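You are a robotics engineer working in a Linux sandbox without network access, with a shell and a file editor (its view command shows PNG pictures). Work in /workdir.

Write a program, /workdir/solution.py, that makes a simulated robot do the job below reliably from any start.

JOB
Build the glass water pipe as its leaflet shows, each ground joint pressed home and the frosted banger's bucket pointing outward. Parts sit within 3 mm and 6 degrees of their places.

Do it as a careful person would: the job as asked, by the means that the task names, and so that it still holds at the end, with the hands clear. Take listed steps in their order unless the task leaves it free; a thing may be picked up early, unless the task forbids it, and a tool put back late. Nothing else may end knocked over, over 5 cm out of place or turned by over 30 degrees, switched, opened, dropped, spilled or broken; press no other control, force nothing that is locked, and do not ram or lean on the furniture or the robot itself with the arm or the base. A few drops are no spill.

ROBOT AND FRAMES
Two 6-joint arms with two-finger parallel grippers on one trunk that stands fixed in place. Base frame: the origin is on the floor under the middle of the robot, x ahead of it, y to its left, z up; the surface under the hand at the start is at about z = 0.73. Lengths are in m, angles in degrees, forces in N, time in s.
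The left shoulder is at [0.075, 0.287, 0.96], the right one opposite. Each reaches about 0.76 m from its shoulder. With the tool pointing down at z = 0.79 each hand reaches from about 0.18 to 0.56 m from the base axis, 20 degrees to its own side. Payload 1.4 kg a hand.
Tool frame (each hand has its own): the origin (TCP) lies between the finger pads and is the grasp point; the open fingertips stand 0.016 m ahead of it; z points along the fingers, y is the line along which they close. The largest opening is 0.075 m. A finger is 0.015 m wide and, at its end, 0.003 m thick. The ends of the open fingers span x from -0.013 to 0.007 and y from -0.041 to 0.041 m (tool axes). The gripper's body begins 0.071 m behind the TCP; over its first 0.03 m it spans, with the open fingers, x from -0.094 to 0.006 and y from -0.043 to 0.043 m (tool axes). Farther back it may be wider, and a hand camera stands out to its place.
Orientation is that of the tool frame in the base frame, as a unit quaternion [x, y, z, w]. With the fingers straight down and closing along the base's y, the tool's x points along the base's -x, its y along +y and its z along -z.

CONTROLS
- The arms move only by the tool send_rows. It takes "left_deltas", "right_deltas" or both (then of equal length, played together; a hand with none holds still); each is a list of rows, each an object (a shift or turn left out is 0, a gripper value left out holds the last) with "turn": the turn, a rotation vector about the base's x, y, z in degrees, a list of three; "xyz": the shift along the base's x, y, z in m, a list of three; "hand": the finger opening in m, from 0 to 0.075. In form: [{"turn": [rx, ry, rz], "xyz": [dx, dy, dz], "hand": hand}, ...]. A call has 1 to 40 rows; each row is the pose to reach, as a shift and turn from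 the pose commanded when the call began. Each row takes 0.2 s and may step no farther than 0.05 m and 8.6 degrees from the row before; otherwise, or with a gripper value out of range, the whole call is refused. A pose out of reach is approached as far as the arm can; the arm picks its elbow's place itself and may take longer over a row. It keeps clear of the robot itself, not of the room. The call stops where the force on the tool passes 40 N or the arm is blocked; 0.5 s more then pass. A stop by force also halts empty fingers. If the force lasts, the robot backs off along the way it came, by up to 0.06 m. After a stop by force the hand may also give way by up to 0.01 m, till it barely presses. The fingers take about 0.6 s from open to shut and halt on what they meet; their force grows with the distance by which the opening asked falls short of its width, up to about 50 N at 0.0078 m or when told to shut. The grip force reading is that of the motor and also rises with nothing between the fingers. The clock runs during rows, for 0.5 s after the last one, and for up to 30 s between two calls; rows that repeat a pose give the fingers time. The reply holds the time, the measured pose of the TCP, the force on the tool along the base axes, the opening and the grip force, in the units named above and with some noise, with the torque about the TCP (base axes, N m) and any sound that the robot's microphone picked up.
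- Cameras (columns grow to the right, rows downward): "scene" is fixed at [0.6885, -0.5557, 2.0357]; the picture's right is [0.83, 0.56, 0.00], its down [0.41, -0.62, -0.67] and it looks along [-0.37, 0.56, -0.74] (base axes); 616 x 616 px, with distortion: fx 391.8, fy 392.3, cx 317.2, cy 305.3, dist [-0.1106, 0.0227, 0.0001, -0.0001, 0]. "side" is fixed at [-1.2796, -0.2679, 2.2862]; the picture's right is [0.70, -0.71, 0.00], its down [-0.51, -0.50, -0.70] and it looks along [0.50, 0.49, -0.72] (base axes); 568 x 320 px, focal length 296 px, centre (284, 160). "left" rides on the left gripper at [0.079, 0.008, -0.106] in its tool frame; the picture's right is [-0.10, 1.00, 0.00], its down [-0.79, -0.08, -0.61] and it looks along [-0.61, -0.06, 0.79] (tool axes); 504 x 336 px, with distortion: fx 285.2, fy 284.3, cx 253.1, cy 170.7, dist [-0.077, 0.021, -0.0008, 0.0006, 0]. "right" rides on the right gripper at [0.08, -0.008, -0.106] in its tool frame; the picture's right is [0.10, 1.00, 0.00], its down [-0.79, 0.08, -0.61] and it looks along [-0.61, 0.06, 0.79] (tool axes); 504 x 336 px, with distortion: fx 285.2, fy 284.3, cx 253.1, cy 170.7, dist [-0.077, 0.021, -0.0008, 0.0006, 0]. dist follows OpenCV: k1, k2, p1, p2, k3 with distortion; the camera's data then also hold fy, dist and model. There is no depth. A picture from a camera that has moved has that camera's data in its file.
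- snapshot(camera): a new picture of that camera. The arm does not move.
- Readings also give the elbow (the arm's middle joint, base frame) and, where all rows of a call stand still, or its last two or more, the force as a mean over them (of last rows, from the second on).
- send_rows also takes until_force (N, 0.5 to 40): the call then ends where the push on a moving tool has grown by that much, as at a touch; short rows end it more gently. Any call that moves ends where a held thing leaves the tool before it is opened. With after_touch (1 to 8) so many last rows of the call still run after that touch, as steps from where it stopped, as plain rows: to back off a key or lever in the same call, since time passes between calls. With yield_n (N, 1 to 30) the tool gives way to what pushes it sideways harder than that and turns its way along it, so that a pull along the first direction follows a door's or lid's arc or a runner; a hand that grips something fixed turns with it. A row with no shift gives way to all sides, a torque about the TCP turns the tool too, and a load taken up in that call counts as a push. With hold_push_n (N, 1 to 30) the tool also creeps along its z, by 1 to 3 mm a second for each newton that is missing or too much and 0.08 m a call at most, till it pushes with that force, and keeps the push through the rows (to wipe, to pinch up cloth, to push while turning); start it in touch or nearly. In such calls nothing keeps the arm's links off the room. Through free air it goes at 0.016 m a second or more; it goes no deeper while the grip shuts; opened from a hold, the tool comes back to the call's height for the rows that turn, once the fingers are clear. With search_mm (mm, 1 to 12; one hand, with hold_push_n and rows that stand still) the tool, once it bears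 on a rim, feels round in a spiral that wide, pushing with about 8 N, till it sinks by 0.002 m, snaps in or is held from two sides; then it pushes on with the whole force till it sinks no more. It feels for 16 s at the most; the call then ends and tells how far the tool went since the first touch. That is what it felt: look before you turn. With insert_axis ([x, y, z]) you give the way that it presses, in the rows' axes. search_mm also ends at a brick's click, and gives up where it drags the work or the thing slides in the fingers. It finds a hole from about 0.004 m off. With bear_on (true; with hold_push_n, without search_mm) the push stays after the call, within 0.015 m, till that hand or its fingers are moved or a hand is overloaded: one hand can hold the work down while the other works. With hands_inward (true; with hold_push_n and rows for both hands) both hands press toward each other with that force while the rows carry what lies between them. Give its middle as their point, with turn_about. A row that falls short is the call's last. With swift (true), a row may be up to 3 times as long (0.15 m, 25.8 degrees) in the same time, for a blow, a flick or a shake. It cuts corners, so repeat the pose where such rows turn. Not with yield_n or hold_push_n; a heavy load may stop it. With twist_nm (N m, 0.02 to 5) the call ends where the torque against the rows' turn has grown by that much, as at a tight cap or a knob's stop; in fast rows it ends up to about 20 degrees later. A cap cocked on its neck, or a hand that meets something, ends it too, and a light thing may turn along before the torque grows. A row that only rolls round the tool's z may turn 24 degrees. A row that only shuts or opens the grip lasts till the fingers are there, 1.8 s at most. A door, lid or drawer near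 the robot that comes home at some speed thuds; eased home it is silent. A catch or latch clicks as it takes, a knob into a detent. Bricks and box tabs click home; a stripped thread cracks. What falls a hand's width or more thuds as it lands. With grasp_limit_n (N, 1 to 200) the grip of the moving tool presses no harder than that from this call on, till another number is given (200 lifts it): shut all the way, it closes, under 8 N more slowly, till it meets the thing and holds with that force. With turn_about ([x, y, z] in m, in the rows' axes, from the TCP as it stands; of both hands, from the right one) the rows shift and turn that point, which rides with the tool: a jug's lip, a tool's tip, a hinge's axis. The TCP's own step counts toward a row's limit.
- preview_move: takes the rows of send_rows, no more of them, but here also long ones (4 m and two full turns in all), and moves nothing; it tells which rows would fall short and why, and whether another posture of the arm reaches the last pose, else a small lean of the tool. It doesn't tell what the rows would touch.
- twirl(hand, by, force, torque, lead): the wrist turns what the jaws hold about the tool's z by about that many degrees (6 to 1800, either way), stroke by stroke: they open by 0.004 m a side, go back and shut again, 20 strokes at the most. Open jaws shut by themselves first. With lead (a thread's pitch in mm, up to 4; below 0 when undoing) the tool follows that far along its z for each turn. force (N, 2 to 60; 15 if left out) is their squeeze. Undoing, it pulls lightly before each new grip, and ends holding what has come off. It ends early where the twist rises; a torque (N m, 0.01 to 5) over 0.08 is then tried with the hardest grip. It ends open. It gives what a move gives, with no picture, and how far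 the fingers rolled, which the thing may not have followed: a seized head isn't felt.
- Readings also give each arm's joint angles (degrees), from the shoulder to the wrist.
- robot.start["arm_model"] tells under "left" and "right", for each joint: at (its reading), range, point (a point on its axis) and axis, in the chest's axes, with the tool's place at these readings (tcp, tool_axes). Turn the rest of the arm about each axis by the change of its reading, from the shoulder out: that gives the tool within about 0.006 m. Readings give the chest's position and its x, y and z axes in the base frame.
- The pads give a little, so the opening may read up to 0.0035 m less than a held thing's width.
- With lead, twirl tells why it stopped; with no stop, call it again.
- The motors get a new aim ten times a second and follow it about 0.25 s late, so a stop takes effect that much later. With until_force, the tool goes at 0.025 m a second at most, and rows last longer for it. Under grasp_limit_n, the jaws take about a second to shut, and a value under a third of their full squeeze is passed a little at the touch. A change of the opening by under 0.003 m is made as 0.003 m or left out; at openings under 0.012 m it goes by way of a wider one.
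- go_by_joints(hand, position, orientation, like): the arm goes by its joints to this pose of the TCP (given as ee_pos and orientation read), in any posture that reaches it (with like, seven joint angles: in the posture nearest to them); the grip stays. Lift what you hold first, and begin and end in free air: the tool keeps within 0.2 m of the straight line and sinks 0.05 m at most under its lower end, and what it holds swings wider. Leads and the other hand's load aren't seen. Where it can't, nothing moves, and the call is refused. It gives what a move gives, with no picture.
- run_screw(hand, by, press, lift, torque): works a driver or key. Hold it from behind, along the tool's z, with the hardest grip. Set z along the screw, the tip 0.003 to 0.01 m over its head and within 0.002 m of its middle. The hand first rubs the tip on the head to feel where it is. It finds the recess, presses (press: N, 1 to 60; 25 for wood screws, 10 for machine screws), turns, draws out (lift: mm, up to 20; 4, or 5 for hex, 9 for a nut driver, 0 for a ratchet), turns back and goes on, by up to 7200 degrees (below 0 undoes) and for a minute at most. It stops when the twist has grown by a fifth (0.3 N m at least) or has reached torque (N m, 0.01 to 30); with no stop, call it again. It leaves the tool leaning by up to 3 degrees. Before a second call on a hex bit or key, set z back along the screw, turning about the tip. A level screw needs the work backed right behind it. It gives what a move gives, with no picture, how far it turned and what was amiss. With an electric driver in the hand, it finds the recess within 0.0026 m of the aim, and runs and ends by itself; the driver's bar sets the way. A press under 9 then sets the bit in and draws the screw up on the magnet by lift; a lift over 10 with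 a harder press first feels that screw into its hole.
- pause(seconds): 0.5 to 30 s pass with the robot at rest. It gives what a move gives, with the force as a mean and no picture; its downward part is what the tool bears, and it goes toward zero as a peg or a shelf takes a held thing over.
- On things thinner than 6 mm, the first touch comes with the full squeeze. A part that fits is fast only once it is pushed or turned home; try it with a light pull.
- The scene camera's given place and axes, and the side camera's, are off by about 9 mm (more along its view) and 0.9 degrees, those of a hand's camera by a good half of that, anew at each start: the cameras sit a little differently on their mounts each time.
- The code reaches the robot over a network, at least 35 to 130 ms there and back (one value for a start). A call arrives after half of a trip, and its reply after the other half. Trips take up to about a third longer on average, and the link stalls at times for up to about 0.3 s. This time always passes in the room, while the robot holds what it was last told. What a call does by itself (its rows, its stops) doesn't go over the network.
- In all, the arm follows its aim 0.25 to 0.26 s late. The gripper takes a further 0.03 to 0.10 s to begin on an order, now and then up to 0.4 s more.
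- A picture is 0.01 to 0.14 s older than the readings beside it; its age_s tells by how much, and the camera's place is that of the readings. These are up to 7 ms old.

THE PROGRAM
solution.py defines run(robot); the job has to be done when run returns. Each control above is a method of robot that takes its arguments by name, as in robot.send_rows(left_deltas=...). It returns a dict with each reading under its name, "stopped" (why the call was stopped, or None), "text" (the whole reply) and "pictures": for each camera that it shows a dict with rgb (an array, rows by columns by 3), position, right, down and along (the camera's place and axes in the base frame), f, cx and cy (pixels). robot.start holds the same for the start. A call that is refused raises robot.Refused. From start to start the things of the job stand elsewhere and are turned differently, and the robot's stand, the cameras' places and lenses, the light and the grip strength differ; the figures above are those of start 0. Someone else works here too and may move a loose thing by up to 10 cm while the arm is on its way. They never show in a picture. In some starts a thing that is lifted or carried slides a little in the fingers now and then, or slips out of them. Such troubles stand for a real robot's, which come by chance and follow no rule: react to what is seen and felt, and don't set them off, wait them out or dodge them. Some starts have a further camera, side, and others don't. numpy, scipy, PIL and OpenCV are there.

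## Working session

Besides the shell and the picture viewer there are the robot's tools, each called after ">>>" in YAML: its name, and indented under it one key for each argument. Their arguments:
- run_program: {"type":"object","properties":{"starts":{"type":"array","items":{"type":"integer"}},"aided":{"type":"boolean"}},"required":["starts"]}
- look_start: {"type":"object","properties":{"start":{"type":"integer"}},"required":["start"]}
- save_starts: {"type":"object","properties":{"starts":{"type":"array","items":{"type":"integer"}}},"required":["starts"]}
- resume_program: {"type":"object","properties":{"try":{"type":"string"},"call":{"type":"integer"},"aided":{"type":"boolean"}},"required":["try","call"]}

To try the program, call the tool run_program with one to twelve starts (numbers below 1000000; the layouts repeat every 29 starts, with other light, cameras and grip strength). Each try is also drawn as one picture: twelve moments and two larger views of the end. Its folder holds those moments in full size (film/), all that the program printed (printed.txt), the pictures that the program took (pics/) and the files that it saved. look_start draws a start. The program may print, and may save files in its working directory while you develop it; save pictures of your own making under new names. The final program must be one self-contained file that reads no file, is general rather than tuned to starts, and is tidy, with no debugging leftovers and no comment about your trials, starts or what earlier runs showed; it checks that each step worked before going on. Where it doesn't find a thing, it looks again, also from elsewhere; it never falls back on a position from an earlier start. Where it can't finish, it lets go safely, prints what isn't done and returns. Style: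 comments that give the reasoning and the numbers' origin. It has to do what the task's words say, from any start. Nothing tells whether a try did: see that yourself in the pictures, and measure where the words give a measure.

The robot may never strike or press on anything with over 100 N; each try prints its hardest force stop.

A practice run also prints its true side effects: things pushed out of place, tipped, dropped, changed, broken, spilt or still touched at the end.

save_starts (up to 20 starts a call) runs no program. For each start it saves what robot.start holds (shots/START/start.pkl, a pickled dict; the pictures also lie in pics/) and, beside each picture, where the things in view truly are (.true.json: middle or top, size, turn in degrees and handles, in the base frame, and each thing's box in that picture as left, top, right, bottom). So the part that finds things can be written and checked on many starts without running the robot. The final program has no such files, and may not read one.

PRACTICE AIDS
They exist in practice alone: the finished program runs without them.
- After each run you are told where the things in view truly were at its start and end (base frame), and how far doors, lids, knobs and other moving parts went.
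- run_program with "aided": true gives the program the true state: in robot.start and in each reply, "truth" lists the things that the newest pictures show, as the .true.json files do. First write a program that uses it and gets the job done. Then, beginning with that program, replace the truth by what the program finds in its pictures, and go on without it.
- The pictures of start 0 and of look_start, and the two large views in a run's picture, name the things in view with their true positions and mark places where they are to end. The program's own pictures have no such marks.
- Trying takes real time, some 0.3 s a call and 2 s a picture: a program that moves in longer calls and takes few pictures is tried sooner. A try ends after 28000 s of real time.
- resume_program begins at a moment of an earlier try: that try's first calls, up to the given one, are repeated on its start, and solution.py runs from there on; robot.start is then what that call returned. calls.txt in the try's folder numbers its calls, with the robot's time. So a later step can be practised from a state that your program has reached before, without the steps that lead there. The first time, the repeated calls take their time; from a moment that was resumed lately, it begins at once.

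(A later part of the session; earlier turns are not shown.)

```bash
cd /workdir && cat src/70_task.py
```

```text
# ----------------------------------------------------------------------------- the job

# Tool place (of the left hand), heading and pitch, from which the cameras together see the bench twice over.
SURVEY = [((0.27, 0.18, 1.05), 0, 15), ((0.26, 0.42, 1.03), 0, 12), ((0.35, 0.42, 0.96), -45, 5)]
# Spots on the left half of the bench for a closer search from the side, which also sees behind things.
SEARCH = [(0.33, 0.16), (0.57, 0.16), (0.55, 0.42), (0.31, 0.42), (0.44, 0.27), (0.66, 0.30), (0.44, 0.03), (0.44, 0.55)]
GRIP_FORCE = 45  # N; holds against the hardest push
SOFT_FORCE = 10  # N; for the lid, which is rubber and loses its shape in a hard grip
MOST_TRIES = 6   # at any one part
TOUCH = 3.5      # N; more than the joints' friction shows in the force along z


class Setback(Exception):
    """A step did not come off. The part is then taken up anew from what the cameras show."""


class Builder:
    def __init__(self, robot):
        self.world = World()
        self.hands = Hands(robot, self.world)
        self.eyes = Eyes(self.world, self.hands)
        self.planner = Planner(self.world)
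        self.arms = list(self.world.arms.values())
        self.parts = [self.world.bodies[name] for name in SEATS]
        self.home, self.attempt = set(), frame()  # attempt: the tool pose that was last made for

    # ---- getting about

    def other(self, arm):
        return self.world.arms[-arm.side]

    def load(self, arm):
        return next((part for part in self.parts if part.parent is arm), None)

    def go(self, arm, pose, opening=None):
        """Take the tool to a pose by a clear way, with the other arm parked if it is in that way."""
        widest, other = max(arm.opening, opening or 0), self.other(arm)
        legs = self.planner.route(arm, pose, widest, -2 * MM)
        if (legs is None or min(room.min() for _, room in legs) < 0.02) and not self.load(other) and self.park(other):
            legs = self.planner.route(arm, pose, widest, -2 * MM)
        if legs is None:
            raise Setback("there is no clear way")
        if not self.hands.follow(arm, legs, opening):
            raise Setback("the arm was stopped on its way")

    def try_going(self, arm, pose, opening=None):
        """Like go, for poses in the open that can be done without. Tells whether the arm got there."""
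        legs = None if pose is None else self.planner.route(arm, pose, opening or arm.opening, 0.015)
        return legs is not None and self.hands.follow(arm, legs, opening)

    def park(self, arm):
        """Tells whether the arm had to move for it."""
        return length((arm.pose - PARK[arm.side])[:3, 3]) > 0.03 and self.try_going(arm, PARK[arm.side])

    def aim_at(self, arm, target, distance, **options):
        """Bring a free hand's camera to bear on the target. Tells whether there was a way to."""
        return self.try_going(arm, self.planner.viewpoint(arm, target, distance, **options), 0.075)

    def glide(self, arm, pose, **options):
        if not self.hands.glide(arm, pose, **options):
            raise Setback("the arm was stopped")

    def settle(self, arm, pose, within):
        if not self.hands.settle(arm, pose, within):
            raise Setback("something is in the hand's way")

    # ---- finding the parts

    def survey(self, wanted):
        """Look over the bench from one place after another until all that is wanted has been found."""
        eyes, older, free = self.eyes, [], [arm for arm in self.arms if not self.load(arm)]
        for count, stop in enumerate(SURVEY + SEARCH):
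            for arm in free:
                mirror = np.array([1, arm.side, 1])
                if stop in SURVEY:
                    place, yaw, pitch = stop
                    self.try_going(arm, frame(place * mirror, tool_axes(yaw * arm.side * DEG, pitch * DEG)), 0.075)
                else:
                    self.aim_at(arm, np.r_[stop, TABLE_Z + 0.02] * mirror, 0.27, unlike=[np.array([1.0, 0, -1])])
            views = eyes.look(*free)
            eyes.revise(older)
            eyes.find_fixtures(views, older)
            if count >= 2:
                eyes.fill_racks([part for part in self.parts if part.lost and part not in self.home], views + older)
                for body in [body for body in wanted if body.lost and body not in self.home]:
                    eyes.find(body, views + older, least=0.66 - 0.02 * count)
            older += frozen(views)
            if not any(body.lost for body in wanted):
                return True
        return False

    def examine(self, body):
        """Look at a body closely from two sides. Tells whether it is there, or was found nearby."""
        older, sights = [], []
        for _ in range(2):
            spot = body.centre
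            for arm in sorted(self.arms, key=lambda arm: length(spot - SHOULDER[arm.side])):
                if not self.load(arm) and self.aim_at(arm, spot, 0.12 + 1.4 * body.radius, unlike=sights, ignore=[body]):
                    views = self.eyes.look(arm)
                    body.missed = body.lost or not self.eyes.confirm(body, views)
                    if body.missed or body.parent is None and body.name in SEATS:
                        self.eyes.find(body, views + older)
                    sights.append(spot - arm.camera[:3, 3])
                    older += frozen(views)
                    break
        return not body.lost

    def locate(self, body):
        """Make sure of where a body is that stands free, or that was not at its place."""
        for _ in range(2):
            if body.parent and not body.lost or body.known and self.examine(body):
                return
            if not self.survey([body]):
                break
        raise Setback("%s not found" % body.name)

    def expect(self, part, views):
        """Check that the views show the part, which may have moved a little with its rack or by itself."""
        support = part if part.parent is None else self.world.base if self.world.in_socket(part) else part.parent
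        if self.world.agreement(views, part) < 0.7 and self.eyes.refute(support, views):
            support.missed = True
        elif not self.eyes.confirm(part, views):
            part.missed = True
        if part.lost:
            raise Setback("it is not where it was")

    # ---- handling

    def take(self, part, move):
        """Close the fingers on the part, correcting the aim by the hand's own camera as it comes nearer."""
        arm, world, planned = move.arm, self.world, part.centre
        self.attempt = part.pose @ move.grip
        self.go(arm, backed_off(part.pose @ move.grip), move.width + SPARE)
        self.expect(part, self.eyes.look(arm))
        if length(part.centre - planned) > 0.015:
            raise Setback("it is not where the grip was planned for")
        self.settle(arm, backed_off(part.pose @ move.grip, BACK_OFF - 0.01), 2 * MM)
        self.glide(arm, part.pose @ move.grip, stride=0.01)
        for _ in range(2):
            self.eyes.look(arm)
            off = length(between(arm.pose, part.pose @ move.grip)[0])
            self.settle(arm, part.pose @ move.grip, 1 * MM)
            if off < 5 * MM:
                break
        self.hands.fingers(arm, 0, grasp_limit_n=SOFT_FORCE if BLACK in part.looks else GRIP_FORCE)
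        # The pads give by up to 3.5 mm, and the glass is not quite the round shape that it is taken for.
        if not -6 * MM < arm.opening - move.width < 2.5 * MM:
            self.let_go(arm, max(arm.opening, move.width))
            part.missed = not world.in_socket(part)
            raise Setback("the fingers did not close on it as planned")
        # The pads centre the part and square it to them; only its place and tilt along them remain as seen.
        shift, rotvec = between(frame(), inverse(arm.pose) @ part.pose @ move.grip)
        held = arm.pose @ frame(shift * (1, 0, 1), turn(rotvec * (0, 1, 0))) @ inverse(move.grip)
        world.put(part, arm, held, (1.5, 0.5, 1.5, 1.5, 2.5, 1.5), arm.pose)

    def let_go(self, arm, width):
        self.hands.fingers(arm, width + SPARE)
        self.hands.glide(arm, backed_off(arm.pose))

    def holds(self, part):
        """The thinnest stretch of any part is 8 mm across."""
        return isinstance(part.parent, Arm) and part.parent.opening > 5 * MM

    def watch(self, part, arms):
        """Look at the part in the hand, which may have slid between the fingers or out of them."""
        if not self.holds(part):
            raise Setback("it slipped out of the fingers")
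        views = self.eyes.look(*arms)
        self.eyes.confirm(part, views)
        return views

    def lower(self, part, goal, height):
        """Lower the part until it is this high over its goal, or meets something."""
        arm = part.parent
        for _ in range(15):
            left = min((part.pose - goal)[2, 3] - height, 0.02)
            if (left < 2 * MM or not self.hands.glide(arm, shifted(arm.pose, -left * UP), stride=0.005, still=3)
                    or self.hands.force(arm)[2] > TOUCH):
                break

    def set_down(self, part, goal):
        arm, self.attempt = part.parent, goal @ inverse(part.local)
        self.go(arm, shifted(self.attempt, 0.03 * UP))
        for height in (0.015, 0.006):
            self.watch(part, [arm])
            self.hands.settle(arm, shifted(goal, height * UP) @ inverse(part.local), 2 * MM)
        self.lower(part, goal, -2 * MM)
        self.world.put(part, None, shifted(part.pose, (goal - part.pose)[2, 3] * UP), 2 * LYING)
        self.let_go(arm, arm.opening)

    # ---- making a joint

    def over_seat(self, part, goal, shift):
        """The tool's pose that holds the part shifted from its seat as now known, with the spin of goal."""
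        seat = self.world.seat(part)
        axes = seat if not part.round and self.faces_out(part, goal, 20) else goal
        return frame(seat[:3, 3] + shift, axes[:3, :3]) @ inverse(part.local)

    def faces_out(self, part, pose, degrees):
        """Whether the banger's bucket points outward at this pose; a round part has no wrong way round."""
        return part.round or abs(wrapped(heading(pose[:3, 1]) - heading(self.world.base.pose[:3, 1]))) < degrees * DEG

    def miss(self, part):
        return (part.pose - self.world.seat(part))[:3, 3]

    def watch_joint(self, part, cameras):
        """Like watch. Tells whether the base is still there, as far as the cameras can say."""
        base = self.world.base
        base.missed = self.eyes.refute(base, self.watch(part, cameras))
        return not base.missed

    def present(self, part, goal):
        """Hold the part 22 mm clear over its socket and bring the other hand's camera to watch from the side.
        Gives the arms whose cameras see the joint: none if the base has gone."""
        arm, world = part.parent, self.world
        parent, _, depth = SEATS[part.name]
        height = (CLEAR_HEIGHTS[part.name] + 0.022) * UP
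        self.go(arm, self.over_seat(part, goal, height))
        if not self.watch_joint(part, [arm]):
            return []
        mouth = carry(world.seat(part), (depth + 5) * MM * UP)
        watching = self.aim_at(self.other(arm), mouth, 0.19, unlike=[mouth - arm.camera[:3, 3], UP],
                               ignore=[part, world.bodies[parent]], sweep=(0, -height, -height - BACK_OFF * arm.pose[:3, 2]))
        return self.arms if watching else [arm]

    def line_up(self, part, goal, cameras, offset):
        """Bring the part's foot to 4 mm over the socket's mouth, down a funnel that narrows as the aim improves.
        Tells whether the base stayed in its place."""
        depth = SEATS[part.name][2] * MM
        for _ in range(4):
            if not self.watch_joint(part, cameras):
                return False
            miss = self.miss(part) - offset
            aside = length(miss[:2])
            height = (CLEAR_HEIGHTS[part.name] if aside > 2.5 * MM and miss[2] > CLEAR_HEIGHTS[part.name] else depth) + 4 * MM
            near = miss[2] < depth + 12 * MM and aside < 2.5 * MM
            target = self.over_seat(part, goal, offset + (height + (0 if near else 4 * MM)) * UP)
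            if not self.hands.settle(part.parent, target, 0.6 * MM) or near:
                break
        return True

    def enter(self, part, goal, cameras):
        """Lower the part's foot into the socket, and tell whether it went in. A foot that lands on the rim is
        lifted and tried again, offset by the miss that the cameras show, or else to each side in turn."""
        arm, depth, offset, snaps = part.parent, SEATS[part.name][2] * MM, np.zeros(3), self.hands.snaps
        for attempt in range(5):
            if not self.line_up(part, goal, cameras, offset):
                break
            hovering = self.hands.aim[arm]
            self.lower(part, self.world.seat(part), max(depth - 0.01, 0))
            self.watch(part, cameras)
            miss = self.miss(part)
            if miss[2] < depth - 4 * MM and length(miss[:2]) < 6 * MM or self.hands.snaps > snaps:
                return True
            self.eyes.doubt(self.world.base, 0.5)
            self.hands.aim_for(arm, hovering)
            self.glide(arm, shifted(arm.pose, 6 * MM * UP))
            side = 1.5 * MM * np.array([np.cos(attempt * 2.4), np.sin(attempt * 2.4), 0])
            offset = offset - 0.7 * miss * (1, 1, 0) if 1.2 * MM < length(miss[:2]) < 4 * MM and attempt % 2 == 0 else side
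        return False

    def insert(self, part, goal):
        """Get the part into its socket, with a fresh look for the base before another go. Gives the watching arms."""
        for _ in range(3):
            cameras = self.present(part, goal)
            if cameras and self.enter(part, goal, cameras):
                return cameras
            self.glide(part.parent, shifted(part.parent.pose, 0.02 * UP))
            self.park(part.parent)
            self.locate(self.world.base)
        raise Setback("its foot did not find the socket")

    def press_home(self, part, goal, push):
        """Lower the part to its seat and press with growing force until the joint snaps home. Gives that force."""
        arm, hands, snaps = part.parent, self.hands, self.hands.snaps
        if self.miss(part)[2] > 8 * MM:
            hands.glide(arm, self.over_seat(part, goal, 5 * MM * UP), stride=0.005, still=3)
        if hands.force(arm)[2] < TOUCH:
            self.lower(part, self.world.seat(part), -4 * MM)
        rest, resting, lags = hands.aim[arm], hands.force(arm)[2], lag_per_newton(arm.points, arm.axes, part.pose[:3, 3])
        most, force = min(6 if part.name in DROP_IN else 30, push, MOST_LAG / abs(lags).max()), resting
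        while hands.snaps == snaps and force < most - 1:
            force = min(force + 4, most)
            if not hands.aim_for(arm, rest + (force - resting) * lags, stride=0.003, still=3):
                break
        hands.aim_for(arm, rest + (1 - resting) * lags, stride=0.008)
        return force

    def join(self, part, move, in_socket):
        """Make the joint, let go and check the result. A ground joint is home when it has been heard to snap,
        or else when it sits right after a second and firm push."""
        snaps, self.attempt = self.hands.snaps, move.goal @ move.grip
        cameras = [move.arm] if in_socket else self.insert(part, move.goal)
        force = 0
        if not self.faces_out(part, part.pose, 4):
            self.lower(part, self.world.seat(part), 2 * MM)  # once it has snapped home, it cannot be turned
        elif self.hands.snaps == snaps:
            force = self.press_home(part, move.goal, move.push)
        self.eyes.doubt(self.world.base, 0.7)
        snapped = self.hands.snaps > snaps
        if not snapped:
            self.watch(part, cameras)
            if not self.at_seat(part):
                raise Setback("it does not go down into its socket")
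        self.leave_in_socket(part)
        views = self.eyes.look(*cameras)
        part.missed = not self.eyes.confirm(part, views) and not snapped
        if snapped or in_socket and force > FIRM_PUSH and self.sits_right(part):
            self.home.add(part)
        self.audit(views)

    def at_seat(self, part):
        """Whether the part is deep enough in its socket to stay there."""
        miss, depth = self.miss(part), SEATS[part.name][2] * MM
        return length(miss[:2]) < 6 * MM and abs(miss[2]) < depth - max(4 * MM, 0.35 * depth)

    def put_in_socket(self, part):
        pose, seat = part.pose, self.world.seat(part)
        pose = frame(seat[:3, 3], swing(pose[:3, 2], seat[:3, 2]) @ pose[:3, :3])
        self.world.put(part, self.world.bodies[SEATS[part.name][0]], pose, 1.5 * IN_SOCKET, seat)

    def leave_in_socket(self, part):
        arm = part.parent
        self.put_in_socket(part)
        self.let_go(arm, arm.opening + 2 * MM)
        self.eyes.doubt(self.world.base, 0.3)

    def sits_right(self, part):
        """The job's own tolerance."""
        return (not part.lost and length(self.miss(part)) < 3 * MM and angle_between(part.pose[:3, 2], UP) < 6 * DEG
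                and self.faces_out(part, part.pose, 6))

    def audit(self, views):
        """A part that only lies in its socket can be knocked askew again, for as long as nothing covers it."""
        for part in [part for part in self.parts if part in self.home and part.name in DROP_IN]:
            apart = np.array([(other.pose - part.pose)[:3, 3] for other in self.home])
            if not ((length(apart[:, :2]) < 0.02) & (apart[:, 2] > 0)).any():
                part.missed = self.eyes.refute(part, views)
                if not self.sits_right(part):
                    self.home.remove(part)

    # ---- the leaflet's steps

    def recover(self, part):
        """Leave nothing in the hands and both arms parked."""
        arm = part.parent
        if self.holds(part) and self.at_seat(part):
            self.leave_in_socket(part)  # it may be fast already, and lifting it would lift the pipe
        for _ in range(3):
            if self.holds(part):
                try:
                    self.hands.glide(arm, shifted(arm.pose, 0.03 * UP))
                    self.park(self.other(arm))
                    self.set_down(part, self.planner.put_down(part))
                except Setback:
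                    self.planner.failed.append(self.attempt)
        if self.holds(part):
            self.lower(part, frame(TABLE_Z * UP), 0)  # onto whatever is below
        if isinstance(part.parent, Arm):
            self.let_go(arm, arm.opening)
            part.parent = part.local = None
        for arm in self.arms:
            self.park(arm)

    def settled_in(self, part):
        """Whether a part that only drops in lies right in its socket, on a closer look if need be."""
        if not self.sits_right(part):
            self.eyes.doubt(part, 4)
            self.examine(part)
        return self.sits_right(part)

    def install(self, part):
        """One try at a part: by way of stopovers on the table if need be, and with a new grip for the push."""
        world = self.world
        for _ in range(5):
            for body in (world.base, world.racks[SLOTS[part.name][0]]):
                if body.lost:
                    self.locate(body)
            self.locate(part)
            if part.parent is None and self.at_seat(part):
                self.put_in_socket(part)
            if world.in_socket(part) and part.name in DROP_IN and self.settled_in(part):
                self.home.add(part)
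                return
            if part.lost:
                continue
            in_socket = world.in_socket(part) and part.name not in DROP_IN and self.faces_out(part, part.pose, 4)
            move = self.planner.next_move(part)
            if move is None:
                raise Setback("no grip on it is within reach")
            self.take(part, move)
            if not in_socket:
                self.glide(move.arm, shifted(move.arm.pose, LIFT * UP), stride=0.01)
            if move.to_seat:
                self.join(part, move, in_socket)
                self.park(self.other(move.arm))
            else:
                self.watch(part, [move.arm])
                self.set_down(part, move.goal)
            if part in self.home:
                return
        raise Setback("it has not gone home")

    def pending(self):
        """What is left of the first step that is not complete."""
        steps = ([part for part in map(self.world.bodies.get, step) if part not in self.home] for step in STEPS)
        return next(filter(None, steps), [])

    def inspect(self):
        """Look the finished pipe over from both sides."""
        for arm in self.arms:
            self.aim_at(arm, carry(self.world.base.pose, (0, 0.07 * arm.side, 0.18)), 0.25, unlike=[UP])
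        views = self.eyes.look(*self.arms)
        self.eyes.confirm(self.world.base, views)
        self.audit(views)

    def build(self):
        self.survey(list(self.world.bodies.values()))
        tries = dict.fromkeys(self.parts, 0)
        while any(tries[part] < MOST_TRIES for part in self.pending()):
            part = min(self.pending(), key=tries.get)
            tries[part] += 1
            try:
                self.install(part)
            except Setback as setback:
                print("%s: %s" % (part.name, setback))
                self.planner.failed.append(self.attempt)
                self.recover(part)
            if not self.pending():
                self.inspect()
        for arm in self.arms:
            self.park(arm)


def run(robot):
    builder = Builder(robot)
    builder.build()
    left = [part.name for part in builder.parts if part not in builder.home]
    print("Not done: " + ", ".join(left) if left else "The pipe is built.")
```

```bash
cd /workdir && cat src/00_head.py src/30_solids.py src/40_kit.py src/55_plan.py
```

```text
"""Builds the stacking glass water pipe."""
import base64
import copy
import functools
import lzma

import cv2
import numpy as np
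from numpy.lib.stride_tricks import sliding_window_view
from scipy.sparse.csgraph import dijkstra
from scipy.spatial import ConvexHull
from scipy.spatial.transform import Rotation

# ----------------------------------------------------------------------------- solids
# Each solid can give its outline as seen from a place, the distance along rays to it and the
# clearance of points from it. All three work in the solid's own frame.

class Lathe:
    """Solid of revolution about z, from (height, radius) pairs in mm."""

    def __init__(self, look, profile, pose=None):
        self.look, self.pose = look, frame() if pose is None else pose
        self.z, self.r = (np.array(profile, float) * MM).T
        sloped = np.flatnonzero(np.diff(self.z) > 1e-6)
        self.z0, self.z1, self.r0 = self.z[sloped], self.z[sloped + 1], self.r[sloped]
        self.slope = (self.r[sloped + 1] - self.r0) / (self.z1 - self.z0)
        self.middle = UP * (self.z[0] + self.z[-1]) / 2
        self.radius = np.hypot(self.z - self.middle[2], self.r).max()

    def skin(self):
        """Rings of points over the surface, some 10 mm apart, one of each ring on the x axis."""
        way = np.r_[0, np.cumsum(np.hypot(np.diff(self.z), np.diff(self.r)))]
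        stops = np.unique(np.concatenate([np.linspace(a, b, 2 + int((b - a) / 0.012)) for a, b in zip(way, way[1:])]))
        stops, angles = combinations(stops, np.arange(8) * np.pi / 4)
        r = np.interp(stops, way, self.r)
        return np.c_[r * np.cos(angles), r * np.sin(angles), np.interp(stops, way, self.z)]

    def outline(self, eye, spacing):
        """Points that may lie on the outline, with the outline's direction and an outward direction."""
        cosine = (self.r0 + self.slope * (eye[2] - self.z0)) / max(np.hypot(*eye[:2]), 1e-9)
        rows = []
        for z0, z1, r0, slope, c in zip(self.z0, self.z1, self.r0, self.slope, cosine):
            count = int(round(np.hypot(1, slope) * (z1 - z0) / spacing))
            for sign in (-1, 1) if abs(c) < 1 and count else ():
                dz = (np.arange(count) + 0.5) / count * (z1 - z0)
                rows.append(np.broadcast_arrays(z0 + dz, r0 + slope * dz, heading(eye) + sign * np.arccos(c), slope, 0))
        for z, r in zip(self.z, self.r):
            count = max(int(2 * np.pi * r / spacing), 6)
            rows.append(np.broadcast_arrays(z, r, (np.arange(count) + 0.5) * 2 * np.pi / count, 0, 1))
        z, r, angle, slope, is_rim = np.concatenate(rows, 1)
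        c, s = np.cos(angle), np.sin(angle)
        along = np.where(is_rim[:, None] > 0, np.c_[-s, c, 0 * c], np.c_[slope * c, slope * s, 1 + 0 * c])
        points = np.c_[r * c, r * s, z]
        # A rim seen edge on has no outside of its own, so outward also means away from the middle.
        return points, along, np.c_[c, s, is_rim * np.sign(z - self.middle[2]) * 0.02]

    def hit(self, eye, rays):
        dz = np.where(abs(rays[:, 2:]) < 1e-9, 1e-9, rays[:, 2:])
        ta, tb = (self.z0 - eye[2]) / dz, (self.z1 - eye[2]) / dz
        enter, leave = np.minimum(ta, tb), np.maximum(ta, tb)
        r_eye, r_rate = self.r0 + self.slope * (eye[2] - self.z0), self.slope * dz
        a = (rays[:, :2] ** 2).sum(1)[:, None] - r_rate ** 2
        b = (rays[:, :2] @ eye[:2])[:, None] - r_eye * r_rate
        c = eye[:2] @ eye[:2] - r_eye ** 2
        square = b * b - a * c
        wall = (-b - np.sqrt(np.maximum(square, 0))) / np.where(abs(a) < 1e-12, 1e-12, a)
        t = np.where((a * enter + 2 * b) * enter + c < 0, enter,
                     np.where((square > 0) & (wall > enter) & (wall < leave), wall, np.inf))
        return np.where(t > 0, t, np.inf).min(1)

    def clearance(self, points):
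        z = points[:, 2:]
        nearest = np.clip(z, self.z0, self.z1)
        beside = np.hypot(points[:, :1], points[:, 1:2]) - self.r0 - self.slope * (nearest - self.z0)
        return np.where(z == nearest, beside, np.hypot(np.maximum(beside, 0), z - nearest)).min(1)


class Block:
    """Convex hull of corner points in mm."""

    def __init__(self, look, corners, pose=None):
        self.look, self.pose = look, frame() if pose is None else pose
        self.corners = np.array(corners, float) * MM
        hull = ConvexHull(self.corners)
        self.planes = np.unique(hull.equations.round(7), axis=0)
        self.middle = (self.corners.min(0) + self.corners.max(0)) / 2
        self.radius = length(self.corners - self.middle).max()
        edges = [(np.delete(hull.simplices[f], k), hull.equations[[f, g]]) for f in range(hull.nsimplex)
                 for k, g in enumerate(hull.neighbors[f]) if f < g]
        self.ends = self.corners[np.array([edge[0] for edge in edges])]
        self.faces = np.array([edge[1] for edge in edges])

    def skin(self):
        return self.corners

    def outline(self, eye, spacing):
        facing = self.faces @ np.append(eye, 1) > 0
        edges = np.flatnonzero(facing[:, 0] != facing[:, 1])
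        along = self.ends[edges, 1] - self.ends[edges, 0]
        counts = np.ceil(length(along) / spacing).astype(int)
        which = np.repeat(np.arange(len(edges)), counts)
        share = (np.arange(len(which)) - (np.cumsum(counts) - counts)[which] + 0.5) / counts[which]
        points = self.ends[edges[which], 0] + share[:, None] * along[which]
        return points, unit(along[which]), self.faces[edges[which], :, :3].sum(1)

    def hit(self, eye, rays):
        rate = rays @ self.planes[:, :3].T
        t = -(self.planes @ np.append(eye, 1)) / np.where(abs(rate) < 1e-12, 1e-12, rate)
        enter, leave = np.where(rate < 0, t, -np.inf).max(1), np.where(rate >= 0, t, np.inf).min(1)
        return np.where((enter < leave) & (enter > 0), enter, np.inf)

    def clearance(self, points):
        return (points @ self.planes[:, :3].T + self.planes[:, 3]).max(1)


def box(look, xs, ys, zs):
    return Block(look, [(x, y, z) for x in xs for y in ys for z in zs])


def rod(look, start, end, radius):
    start, end = np.array(start, float), np.array(end, float)
    return Lathe(look, [(0, radius), (length(end - start), radius)], frame(start * MM, swing(UP, unit(end - start))))


def first_hit(solids, pose, eye, rays):
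    """Distance along each unit ray from eye to these solids, which stand at pose."""
    nearest = np.full(len(rays), np.inf)
    for solid in solids:
        back = inverse(pose @ solid.pose)
        origin, local = carry(back, eye), rays @ back[:3, :3].T
        toward = solid.middle - origin
        near = np.flatnonzero(toward @ toward - np.maximum(local @ toward, 0) ** 2 < solid.radius ** 2)
        if len(near):
            nearest[near] = np.minimum(nearest[near], solid.hit(origin, local[near]))
    return nearest


def clearance_from(solids, pose, points, enough=0.08):
    """Distance of each point from these solids, which stand at pose, not counted beyond enough."""
    nearest, squares = np.full(len(points), enough), np.einsum("ij,ij->i", points, points)
    for solid in solids:
        place = pose @ solid.pose
        middle = carry(place, solid.middle)
        near = np.flatnonzero(squares - points @ (2 * middle) < (solid.radius + enough) ** 2 - middle @ middle)
        if len(near):
            nearest[near] = np.minimum(nearest[near], solid.clearance(carry(inverse(place), points[near])))
    return nearest


# ----------------------------------------------------------------------------- the kit

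TABLE_Z = 0.73
BENCH_HALF_WIDTH = 0.66
(OTHER, PAPER, BAMBOO, PLATE, CLEAR, RED, BLUE, GREEN, TEAL, PURPLE, AMBER, YELLOW, PINK, BLACK, IVORY) = range(15)
# Seen from the kit's middle, the bench's far right corner holds a heap of cloth, which is simply kept out of.
CORNER = [box(OTHER, (30, 400), (-700, -440), (0, 160))]
RACK_TOP = 29 * MM
RACK = [box(BAMBOO, (-90, 90), (-100, 100), (4, 29))]
LEAFLET = [Block(PAPER, [(x, side * y, z) for x, y, z in ((-96, 210, 0), (38, 210, 265), (96, 150, 0)) for side in (-1, 1)])]
BASE = [Block(PLATE, [(sx * (23 + 25 * np.cos(a)), sy * (85 + 25 * np.sin(a)), z) for sx in (-1, 1) for sy in (-1, 1)
                      for a in np.linspace(0, np.pi / 2, 7) for z in (0, 10.7)]),
        Lathe(CLEAR, [(11, 34), (44, 34), (54, 26), (58, 18.5), (85, 18.5)]),
        Lathe(CLEAR, [(11, 13.3), (78, 13.3)], frame((0, 0.08, 0))),
        Lathe(CLEAR, [(11, 13.3), (78, 13.3)], frame((0, -0.08, 0))),
        rod(CLEAR, (0, 33, 26), (0, 67, 26), 6), rod(CLEAR, (0, -33, 26), (0, -67, 26), 6)]
CHAMBER = [(0, 13.1), (21, 14.1), (21, 19.5), (29, 24), (52, 24), (55, 18.5), (81, 18.5)]
DIFFUSER = [(0, 12.8), (3.5, 12.8), (3.5, 4), (30, 4), (30, 6), (47, 6)]
SHAPES = {
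    "long downstem": [Lathe(RED, [(0, 6.1), (35, 6.1), (35, 8.1), (56, 9.1), (56, 11.7), (81, 11.7)])],
    "small ash catcher": [Lathe(CLEAR, [(0, 6.2), (21, 7.1), (21, 19), (55, 19), (55, 12.5), (79, 12.5)])],
    "short downstem": [Lathe(BLUE, [(0, 6.1), (19, 6.1), (19, 8.1), (40, 9.1), (40, 11.7), (65, 11.7)])],
    "round bowl": [Lathe(YELLOW, [(0, 6.2), (21, 7.1), (21, 11.3), (31, 16), (49, 16)])],
    "bowl lid": [Lathe(BLACK, [(0, 10), (8, 10), (8, 16), (12, 16), (12, 6.7), (27, 6.7)])],
    "first diffuser": [Lathe(AMBER, DIFFUSER)],
    "second diffuser": [Lathe(AMBER, DIFFUSER)],
    "blue chamber": [Lathe(BLUE, CHAMBER)],
    "green chamber": [Lathe(GREEN, CHAMBER)],
    "straight mouthpiece": [Lathe(TEAL, [(0, 13.1), (21, 14.1), (21, 18.8), (42, 15.8), (84, 15), (93, 20), (99, 20)])],
    "reclaim catcher": [Lathe(PURPLE, [(0, 8.1), (21, 9.1), (21, 15), (43, 15), (43, 11), (67, 11)])],
    "frosted banger": [Lathe(CLEAR, [(0, 6.2), (21, 7.1), (21, 9.6), (24, 9.6), (24, 5.3), (37, 5.3)]),
                       rod(CLEAR, (0, 0, 35.5), (0, -2.8, 42.6), 5.3), rod(CLEAR, (0, -2.2, 42), (0, -9.3, 44.8), 5.3),
                       rod(CLEAR, (0, -8, 44.8), (0, -30, 44.8), 5.3),
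                       Lathe(CLEAR, [(22, 15), (55, 15)], frame((0, -0.044, 0)))],
    "banger liner": [Lathe(IVORY, [(0, 10.8), (25, 10.8), (25, 15), (37, 15)])],
    "bubble cap": [Lathe(PINK, [(0, 7), (8, 7), (8, 13.5), (17, 13.5), (22, 10.5), (26, 6), (40, 6)])],
}
# rack (1 left, -1 right), row, column, height of the foot
SLOTS = {"long downstem": (1, 1, -1, 4), "small ash catcher": (1, 1, 0, 8), "green chamber": (1, 1, 1, 8),
         "short downstem": (1, 0, -1, 4), "round bowl": (1, 0, 0, 8), "first diffuser": (1, -1, -1, 4),
         "bowl lid": (1, -1, 0, 21), "reclaim catcher": (-1, 1, 1, 8), "straight mouthpiece": (-1, 1, 0, 8),
         "blue chamber": (-1, 1, -1, 8), "frosted banger": (-1, 0, 1, 8), "banger liner": (-1, -1, 1, 4),
         "bubble cap": (-1, -1, 0, 21), "second diffuser": (-1, -1, -1, 4)}
# the part that takes it, where its foot then is in that part's frame, how deep it is in the socket
SEATS = {"first diffuser": ("base", (0, 0, 57), 28), "reclaim catcher": ("base", (0, -80, 57), 21),
         "long downstem": ("base", (0, 80, 22.5), 56), "blue chamber": ("base", (0, 0, 64), 21),
         "frosted banger": ("reclaim catcher", (0, 0, 46), 21), "small ash catcher": ("long downstem", (0, 0, 60), 21),
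         "second diffuser": ("blue chamber", (0, 0, 53), 28), "banger liner": ("frosted banger", (0, -44, 29), 25),
         "short downstem": ("small ash catcher", (0, 0, 40), 40), "green chamber": ("blue chamber", (0, 0, 60), 21),
         "bubble cap": ("banger liner", (0, 0, 29), 8), "round bowl": ("short downstem", (0, 0, 44), 21),
         "bowl lid": ("round bowl", (0, 0, 41), 8), "straight mouthpiece": ("green chamber", (0, 0, 60.5), 21)}
# How high over its seat each part's foot is clear of everything; a diffuser's stem stands 19 mm out of its socket.
CLEAR_HEIGHTS = {name: (depth + 19 * name.endswith("chamber")) * MM for name, (_, _, depth) in SEATS.items()}
# The leaflet's steps 2 to 6. Within a step the order is free; this one leaves the hand most room.
STEPS = [list(SEATS)[first:first + 3] for first in range(0, len(SEATS), 3)]
# These lie loose in their sockets; all other joints are ground cones that snap home.
DROP_IN = {"first diffuser", "second diffuser", "banger liner", "bubble cap", "bowl lid"}


def slot_pose(name):
    _, row, column, foot = SLOTS[name]
    return frame((0.062 * row, 0.068 * column, foot * MM))


# ----------------------------------------------------------------------------- planning

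BACK_OFF = 0.05      # along the fingers, which takes their tips clear of any part
SPARE = 0.018        # by which the fingers open wider than the part
LIFT = 0.045         # takes any part out of its hole in the rack
FIRM_PUSH = 22       # N; the ground joints snap home at 5 to 17
GOOD_ENOUGH = 3.2    # merit of a move that needs no search for a regrasp; the best have about 4.7
PARK = {side: frame((0.30, 0.33 * side, 1.02), tool_axes(0.0, 25 * DEG)) for side in (1, -1)}


class Grips:
    """The ways to hold a part: tool poses in its frame, with width, worth and the push that each may give.

    The fingers close across one of its cylinders, pitched by any angle to the cylinder's axis. A grip on a mere
    rim, or on what goes into the socket, only serves to turn the part over, and may give no push."""

    def __init__(self, part):
        poses, widths, worths, pushes = [], [], [], []
        for solid in part.solids:
            for z0, z1, r0, slope in zip(solid.z0, solid.z1, solid.r0, solid.slope):
                in_socket = solid is part.solids[0] and z0 < (SEATS[part.name][2] - 0.1) * MM
                rim = z1 - z0 < 5 * MM
                if abs(slope) > 0.05 or z1 - z0 < (3.4 if part.round else 9) * MM or in_socket and not part.round:
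                    continue
                height, depth, pitch, spin = combinations(
                    np.linspace(z0 + 2 * MM, z1 - 2 * MM, 1 if rim else 4), np.array([0, 6, 11]) * MM,
                    np.arange(-175, 180, 10) * DEG, [0.0] if part.round else np.arange(24) * 15 * DEG)
                tools = frame(np.outer(height, UP), tool_axes(spin, pitch)) @ frame(np.outer(-depth, UP))
                contact = self.contact(tools, z0, z1)
                width, tools = 2 * max(r0, r0 + slope * (z1 - z0)), solid.pose @ tools
                good = contact > min(4 * MM, 0.9 * (z1 - z0))
                # No wider piece of the part may come between the fingers, even 2 mm off the aim.
                for miss in (-2 * MM, 2 * MM):
                    points = hand_points(shifted(tools[good], miss * solid.pose[:3, 2]), width + 1 * MM)
                    room = clearance_from(part.solids, frame(), points.reshape(-1, 3), 0.045)
                    good[good] = (room.reshape(points.shape[:2]) > HAND_RADII).all(1)
                # Held far beside its foot, a part aims badly. A push there pries, and from about 1 N m on tips the base.
                lever = length(carry(solid.pose, np.outer(height[good], UP))[:, :2])
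                poses += [tools[good]]
< truncated lines 253-310 >
...ds = [body for body in world.known_bodies() if body.parent is arm and body not in ignore]
        points = np.concatenate([hand_points(poses, opening), forearm]
                                + [carry(poses @ body.local, body.skin) for body in loads], 1)
        radii, leeway = np.zeros((2, points.shape[1]))
        radii[:len(HAND_RADII) + 5] = np.r_[HAND_RADII, [0.05] * 5]
        leeway[np.flatnonzero(HAND_POINTS[:, 2] > -0.02)] = 6 * MM
        room, flat = points[..., 2] - TABLE_Z + leeway, points.reshape(-1, 3)
        # The leaflet and the robot are known less well than the glass, so they get a wider berth.
        things = [(body.solids, body.pose, leeway if body in close else -0.01 if body.solids is LEAFLET else 0)
                  for body in world.known_bodies() if body not in ignore and body not in loads]
        things += [(PLATFORM, frame(), -0.005)]
        if world.bench is not None:
            things += [(CORNER, world.bench, 0)]
            room = np.minimum(room, BENCH_HALF_WIDTH - abs(points[..., 1] - world.bench[1, 3]))
        things += [(solids, shifted(pose, by), -0.015) for solids, pose in world.arms[-arm.side].whole() for by in sweep]
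        for solids, pose, allowance in things:
            room = np.minimum(room, clearance_from(solids, pose, flat, 0.1).reshape(room.shape) + allowance)
        return (room - radii).min(1)

    def merit(self, arm, poses, widths, lift, part, close):
        """How good each tool pose is for closing on the part or letting it go; -inf where it will not do."""
        merit = np.full(len(poses), -np.inf)
        index = np.flatnonzero((abs(poses[:, 2, 1]) < 0.3) & (poses[:, 2, 2] < 0.1))
        poses, widths = poses[index], widths[index]
        q = arm.reading_at(np.array([poses, shifted(poses, lift * UP), backed_off(poses)]))
        q, margin = q[0], joint_margin(q).min(0)
        room = np.where(margin > 4 * DEG, 1.0, -1.0)
        for tools, opening in ((poses, widths + SPARE), (poses, widths), (backed_off(poses), widths + SPARE)):
            left = np.flatnonzero(room > 2 * MM)
            for batch in (left[first:first + 300] for first in range(0, len(left), 300)):
                room[batch] = np.minimum(room[batch], self.room(arm, tools[batch], opening[batch], [part], close, ()))
        ease = np.minimum(room / (12 * MM), 1) + np.minimum(margin / (12 * DEG), 1)
        strain = abs(poses[:, 2, 1]) + 0.1 * abs(q[:, 5]) + 0.1 * abs(q[:, 4] - np.pi / 2)
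        for failed in self.failed:
            strain += 0.7 * (abs((poses - failed) * (1, 1, 1, 10)).max((1, 2)) < 0.35)
        merit[index] = np.where(room > 2 * MM, ease - strain, -np.inf)
        return merit

    def rate(self, arm, part, poses, grips, widths, lift, close=()):
        """Merit of each grip (columns) on the part at each pose (rows), and the poses spun about its axis to suit."""
        poses = poses[:, None]
        if part.round:
            axis = poses[..., :3, 2]
            tilted = turn(np.multiply.outer(angle_between(axis, UP), (0, 1, 0)))
            poses = (upright(poses[..., :3, 3], heading(axis)) @ frame(axes=tilted)
                     @ upright((0, 0, 0), np.arange(24) * 15 * DEG))
        tools = poses[:, None] @ grips[:, None]
        widths = np.broadcast_to(widths[:, None], tools.shape[:3]).ravel()
        merit = self.merit(arm, tools.reshape(-1, 4, 4), widths, lift, part, close).reshape(tools.shape[:3])
        return merit.max(2), poses[np.arange(len(poses))[:, None], merit.argmax(2)]

    def rate_seat(self, arm, part, grips, widths):
        """Like rate, at the part's seat. A low pitch lets the camera see the joint and spares the soft wrist.
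        The banger can also be stood in its socket with its bucket turned aside, at the cost of another move."""
        spins = np.zeros(1) if part.round else np.r_[-120:-29:15, 0, 30:121:15] * DEG
        merit, poses = self.rate(arm, part, self.world.seat(part) @ upright((0, 0, 0), spins), grips, widths,
                                 CLEAR_HEIGHTS[part.name] + 0.02, [self.world.bodies[SEATS[part.name][0]]])
        pitch = angle_between(grips[:, :3, 2], -UP) * np.where(grips[:, 2, 0] < 0, 1, -1.5)
        merit -= 0.8 * abs(pitch - 12 * DEG) + 1.5 * (spins != 0)[:, None]
        return merit.max(0), poses[merit.argmax(0), np.arange(len(grips))]

    def rate_pick(self, arm, part, grips, widths):
        supports = [self.world.base, *self.world.racks.values(), part.parent]
        merit, poses = self.rate(arm, part, part.pose[None], grips, widths, LIFT, supports)
        return merit[0], poses[0]

    def resting_places(self, part):
        """Stacks of poses for the part on the table with 25 mm to spare for rolling: in each steady rest and, on a wide
        foot, so nearly upright that it will right itself. The table begins 0.26 m before the kit's middle."""
        rests, lean = rest_poses(part), self.steadiness(part, frame()) - 12 * DEG
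        rests = [rest for k, rest in enumerate(rests) if abs(rest[2, 2]) < 0.9
                 and (k == 0 or (self.steadiness(part, rest) > 15 * DEG if part.round else k == 1))]
        if lean > 8 * DEG or not part.round:  # the banger is caught by its bucket
            rests += [frame(-(part.skin @ axes[2]).min() * UP, axes) for axes in (np.eye(3), turn((0, lean, 0)))]
        for rest in rests:
            count = 30 if rest[2, 2] > 0.9 else 200
            spots = self.world.bench[:3, 3] + self.random.uniform((-0.18, -0.42, 0), (0.06, 0.42, 0), (4 * count, 3))
            poses = upright(spots, self.random.uniform(-np.pi, np.pi, len(spots))) @ rest
            points = carry(poses, part.skin)
            room = np.min([clearance_from(body.solids, body.pose, points.reshape(-1, 3)).reshape(points.shape[:2]).min(1)
                           for body in self.world.known_bodies() if body is not part], 0)
            yield poses[room > 0.025][:count]

    @staticmethod
    def steadiness(part, rest):
        """The angle by which a part at rest has to tip lengthwise before it falls."""
        x, _, z = carry(rest, part.skin).T
        foot = x[z < 0.5 * MM] - x.mean()
        return np.arctan2(min(foot.max(), -foot.min()), z.mean())

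    @staticmethod
    def spread_out(grips, merit, count):
        """The best grips that differ from one another in their direction."""
        chosen = []
        for k in np.argsort(-merit):
            if merit[k] == -np.inf or len(chosen) == count:
                break
            if all(abs(grips[k, :3, :3] - grips[j, :3, :3]).max() > 0.1 for j in chosen):
                chosen.append(k)
        return np.array(chosen, int)

    def move(self, merit, arm, part, k, start, goal, to_seat):
        """The move with the part's grip k, which was rated with the part spun to start and to goal."""
        grips, spin = self.grips[part.name], inverse(part.pose) @ start
        return Move(merit, arm, spin @ grips.poses[k], grips.widths[k], grips.pushes[k], goal @ inverse(spin), to_seat)

    def seat_worths(self, part):
        """For each arm: what each grip is worth for seating the part, and the part's pose then. A grip that cannot
        press a joint home costs a second one, in which nothing else matters as much."""
        grips, worths = self.grips[part.name], {}
        cost = 0 if part.name in DROP_IN else 6 if self.world.in_socket(part) else 0.4
        for arm in self.world.arms.values():
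            merit, poses = self.rate_seat(arm, part, grips.poses, grips.widths)
            merit[grips.pushes == 0] = -np.inf
            lags = lag_per_newton(*arm.placed(arm.reading_at(poses @ grips.poses))[1:], poses[:, None, :3, 3])
            push = np.minimum(grips.pushes, MOST_LAG / abs(lags).max(1))
            worths[arm] = merit + grips.worths - cost * np.maximum(1 - push / FIRM_PUSH, 0), poses
        return worths

    def stopovers(self, part, worths):
        """The places on the table from which the part is best taken to its seat, with that move's merit.
        Where there is no such move, it is still some gain if the part gets nearer to upright."""
        grips, chosen = self.grips[part.name], []
        for places in self.resting_places(part):
            gain = places[:, 2, 2] - part.pose[2, 2]
            onward = np.where(gain > 0.3, gain - 3, -9.0)
            for arm, (worth, _) in worths.items():
                few = self.spread_out(grips.poses, worth, 14 if part.round else 60)
                if len(few):
                    merit = self.rate(arm, part, places, grips.poses[few], grips.widths[few], LIFT)[0]
                    onward = np.maximum(onward, (merit + worth[few]).max(1))
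            best = np.argsort(-onward)[:50]
            chosen.append((places[best], onward[best]))
        return map(np.concatenate, zip(*chosen))

    def next_move(self, part):
        """The pick and the put-down that bring the part to its seat, or else to a place on the table
        from where a new grip will: a lying part is first turned so that it points at the arm."""
        grips, worths, moves = self.grips[part.name], self.seat_worths(part), []
        for arm, (worth, goals) in worths.items():
            fit = np.flatnonzero(worth > -np.inf)
            if len(fit):
                merit, starts = self.rate_pick(arm, part, grips.poses[fit], grips.widths[fit])
                best = (merit + worth[fit]).argmax()
                moves.append(self.move(merit[best] + worth[fit[best]], arm, part, fit[best], starts[best], goals[fit[best]], True))
        if not self.world.in_socket(part) and all(move.merit < GOOD_ENOUGH for move in moves):
            places, onward = self.stopovers(part, worths)
            for arm in worths:
                picks, starts = self.rate_pick(arm, part, grips.poses, grips.widths)
                few = self.spread_out(grips.poses, picks + grips.worths, 10 if part.round else 60)
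                if len(few):
                    merit, goals = self.rate(arm, part, places, grips.poses[few], grips.widths[few], LIFT)
                    # The worse of the two moves counts most, and a regrasp has to gain something.
                    first = merit + (picks + grips.worths)[few] - 0.8
                    merit = 0.8 * np.minimum(first, onward[:, None]) + 0.1 * (first + onward[:, None]) - 0.5
                    place, k = np.unravel_index(merit.argmax(), merit.shape)
                    moves.append(self.move(merit.max(), arm, part, few[k], starts[few[k]], goals[place, k], False))
        return max((move for move in moves if move.merit > -5), default=None, key=lambda move: move.merit)

    def put_down(self, part):
        """The best pose on the table for the part as it sits in the hand now."""
        arm, (places, onward) = part.parent, self.stopovers(part, self.seat_worths(part))
        places = np.concatenate([places, *self.resting_places(part)])
        onward = np.r_[np.maximum(onward, 0), np.zeros(len(places) - len(onward))]
        merit, goals = self.rate(arm, part, places, inverse(part.local)[None], np.array([arm.opening]), LIFT)
        return goals[(merit[:, 0] + onward).argmax(), 0]

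    def viewpoint(self, arm, target, distance, unlike=(), ignore=(), sweep=(0,)):
        """A tool pose whose camera sees the target from about this distance, clear of the fingers
        in the picture and, as far as can be, square to the directions in unlike."""
        yaw, pitch, far, side = combinations(np.arange(-120, 121, 15), np.arange(-25, 70, 13), (1, 1.25, 1.55), (-0.35, 0, 0.35))
        tools = frame(axes=tool_axes(heading(target - SHOULDER[arm.side]) + yaw * DEG, pitch * DEG))
        cameras = tools @ arm.mount
        sights = (cameras[:, :3, :3] @ unit(np.c_[side, 0 * side - 0.24, 0 * side + 1])[..., None])[..., 0]
        tools = shifted(tools, target - sights * (far * distance)[:, None] - cameras[:, :3, 3])
        q = arm.reading_at(tools)
        # The hand stays above any part that may be lying about unseen.
        keep = (joint_margin(q) > 6 * DEG) & (hand_points(tools, arm.opening)[..., 2].min(1) > TABLE_Z + 0.07)
        tools, sights, q, far, side = tools[keep], sights[keep], q[keep], far[keep], side[keep]
        if not len(tools):
            return None
        room = self.room(arm, tools, arm.opening, sweep=sweep)
        hidden = np.zeros(len(tools))
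        for offset in np.r_[np.eye(3), -np.eye(3)] * 0.012:
            hidden += np.any([first_hit([solid], pose, target + offset, -sights) < far * distance
                              for owner, solid, pose in self.world.screens(arm) if owner is not arm and owner not in ignore], 0)
        merit = np.minimum(room / 0.04, 1) - 0.3 * hidden - (far - 1) - 0.2 * abs(side) - 0.05 * length(q - arm.q)
        for other in unlike:
            merit += 2 * length(np.cross(sights, unit(other))) / len(unlike)
        merit[room < 0.02] = -np.inf
        return tools[merit.argmax()] if merit.max() > -np.inf else None

    def route(self, arm, goal, opening, least=0.0):
        """Joint angles along a clear way to a goal with at least this room, and the room at each; None if there is none.
        The way is the cheapest through a few raised poses, whose legs are checked only as they are needed."""
        ends = np.array([arm.pose, goal])
        raised = [shifted(ends, height * UP + back * unit((SHOULDER[arm.side] - ends[:, :3, 3]) * (1, 1, 0)))
                  for height, back in ((0.03, 0), (0.07, 0), (0.13, 0), (0.06, 0.07), (0.14, 0.1), (0, 0.08))]
        q = arm.reading_at(np.concatenate([ends, backed_off(ends), PARK[arm.side][None]] + raised))
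        q = np.r_[q, q[:2].mean(0) + self.random.normal(size=(12, 6)) * (0.2, 0.3, 0.3, 0.3, 0.2, 0.2)]
        poses = arm.placed(q)[0]
        room = self.room(arm, poses, opening)
        if room[1] < least or joint_margin(q[1]) < 0.5 * DEG:
            return None
        floor = min(0.012, room[0] - 2 * MM, room[1] - 2 * MM)
        keep = np.r_[True, True, (joint_margin(q[2:]) > 3 * DEG) & (room[2:] > floor)]
        q, poses = q[keep], poses[keep]
        cost = length(poses[:, None, :3, 3] - poses[:, :3, 3]) + 0.1 * length(q[:, None] - q) + 0.02
        legs = {}
        while True:
            total, previous = dijkstra(cost, indices=0, return_predecessors=True)
            if np.isinf(total[1]):
                return None
            stops = [1]
            while stops[0]:
                stops.insert(0, previous[stops[0]])
            pairs = list(zip(stops, stops[1:]))
            if all(pair in legs for pair in pairs):
                return [legs[pair] for pair in pairs]
            for a, b in set(pairs) - set(legs):
                along = np.linspace(q[a], q[b], 3 + int(cost[a, b] / 0.012))
                room = self.room(arm, arm.placed(along)[0], opening)
                legs[a, b] = along, room
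                crowding = (np.maximum(1 - room / 0.035, 0) ** 2).mean()
                cost[a, b] = cost[a, b] * (1 + 25 * crowding) if room.min() >= floor else np.inf
```

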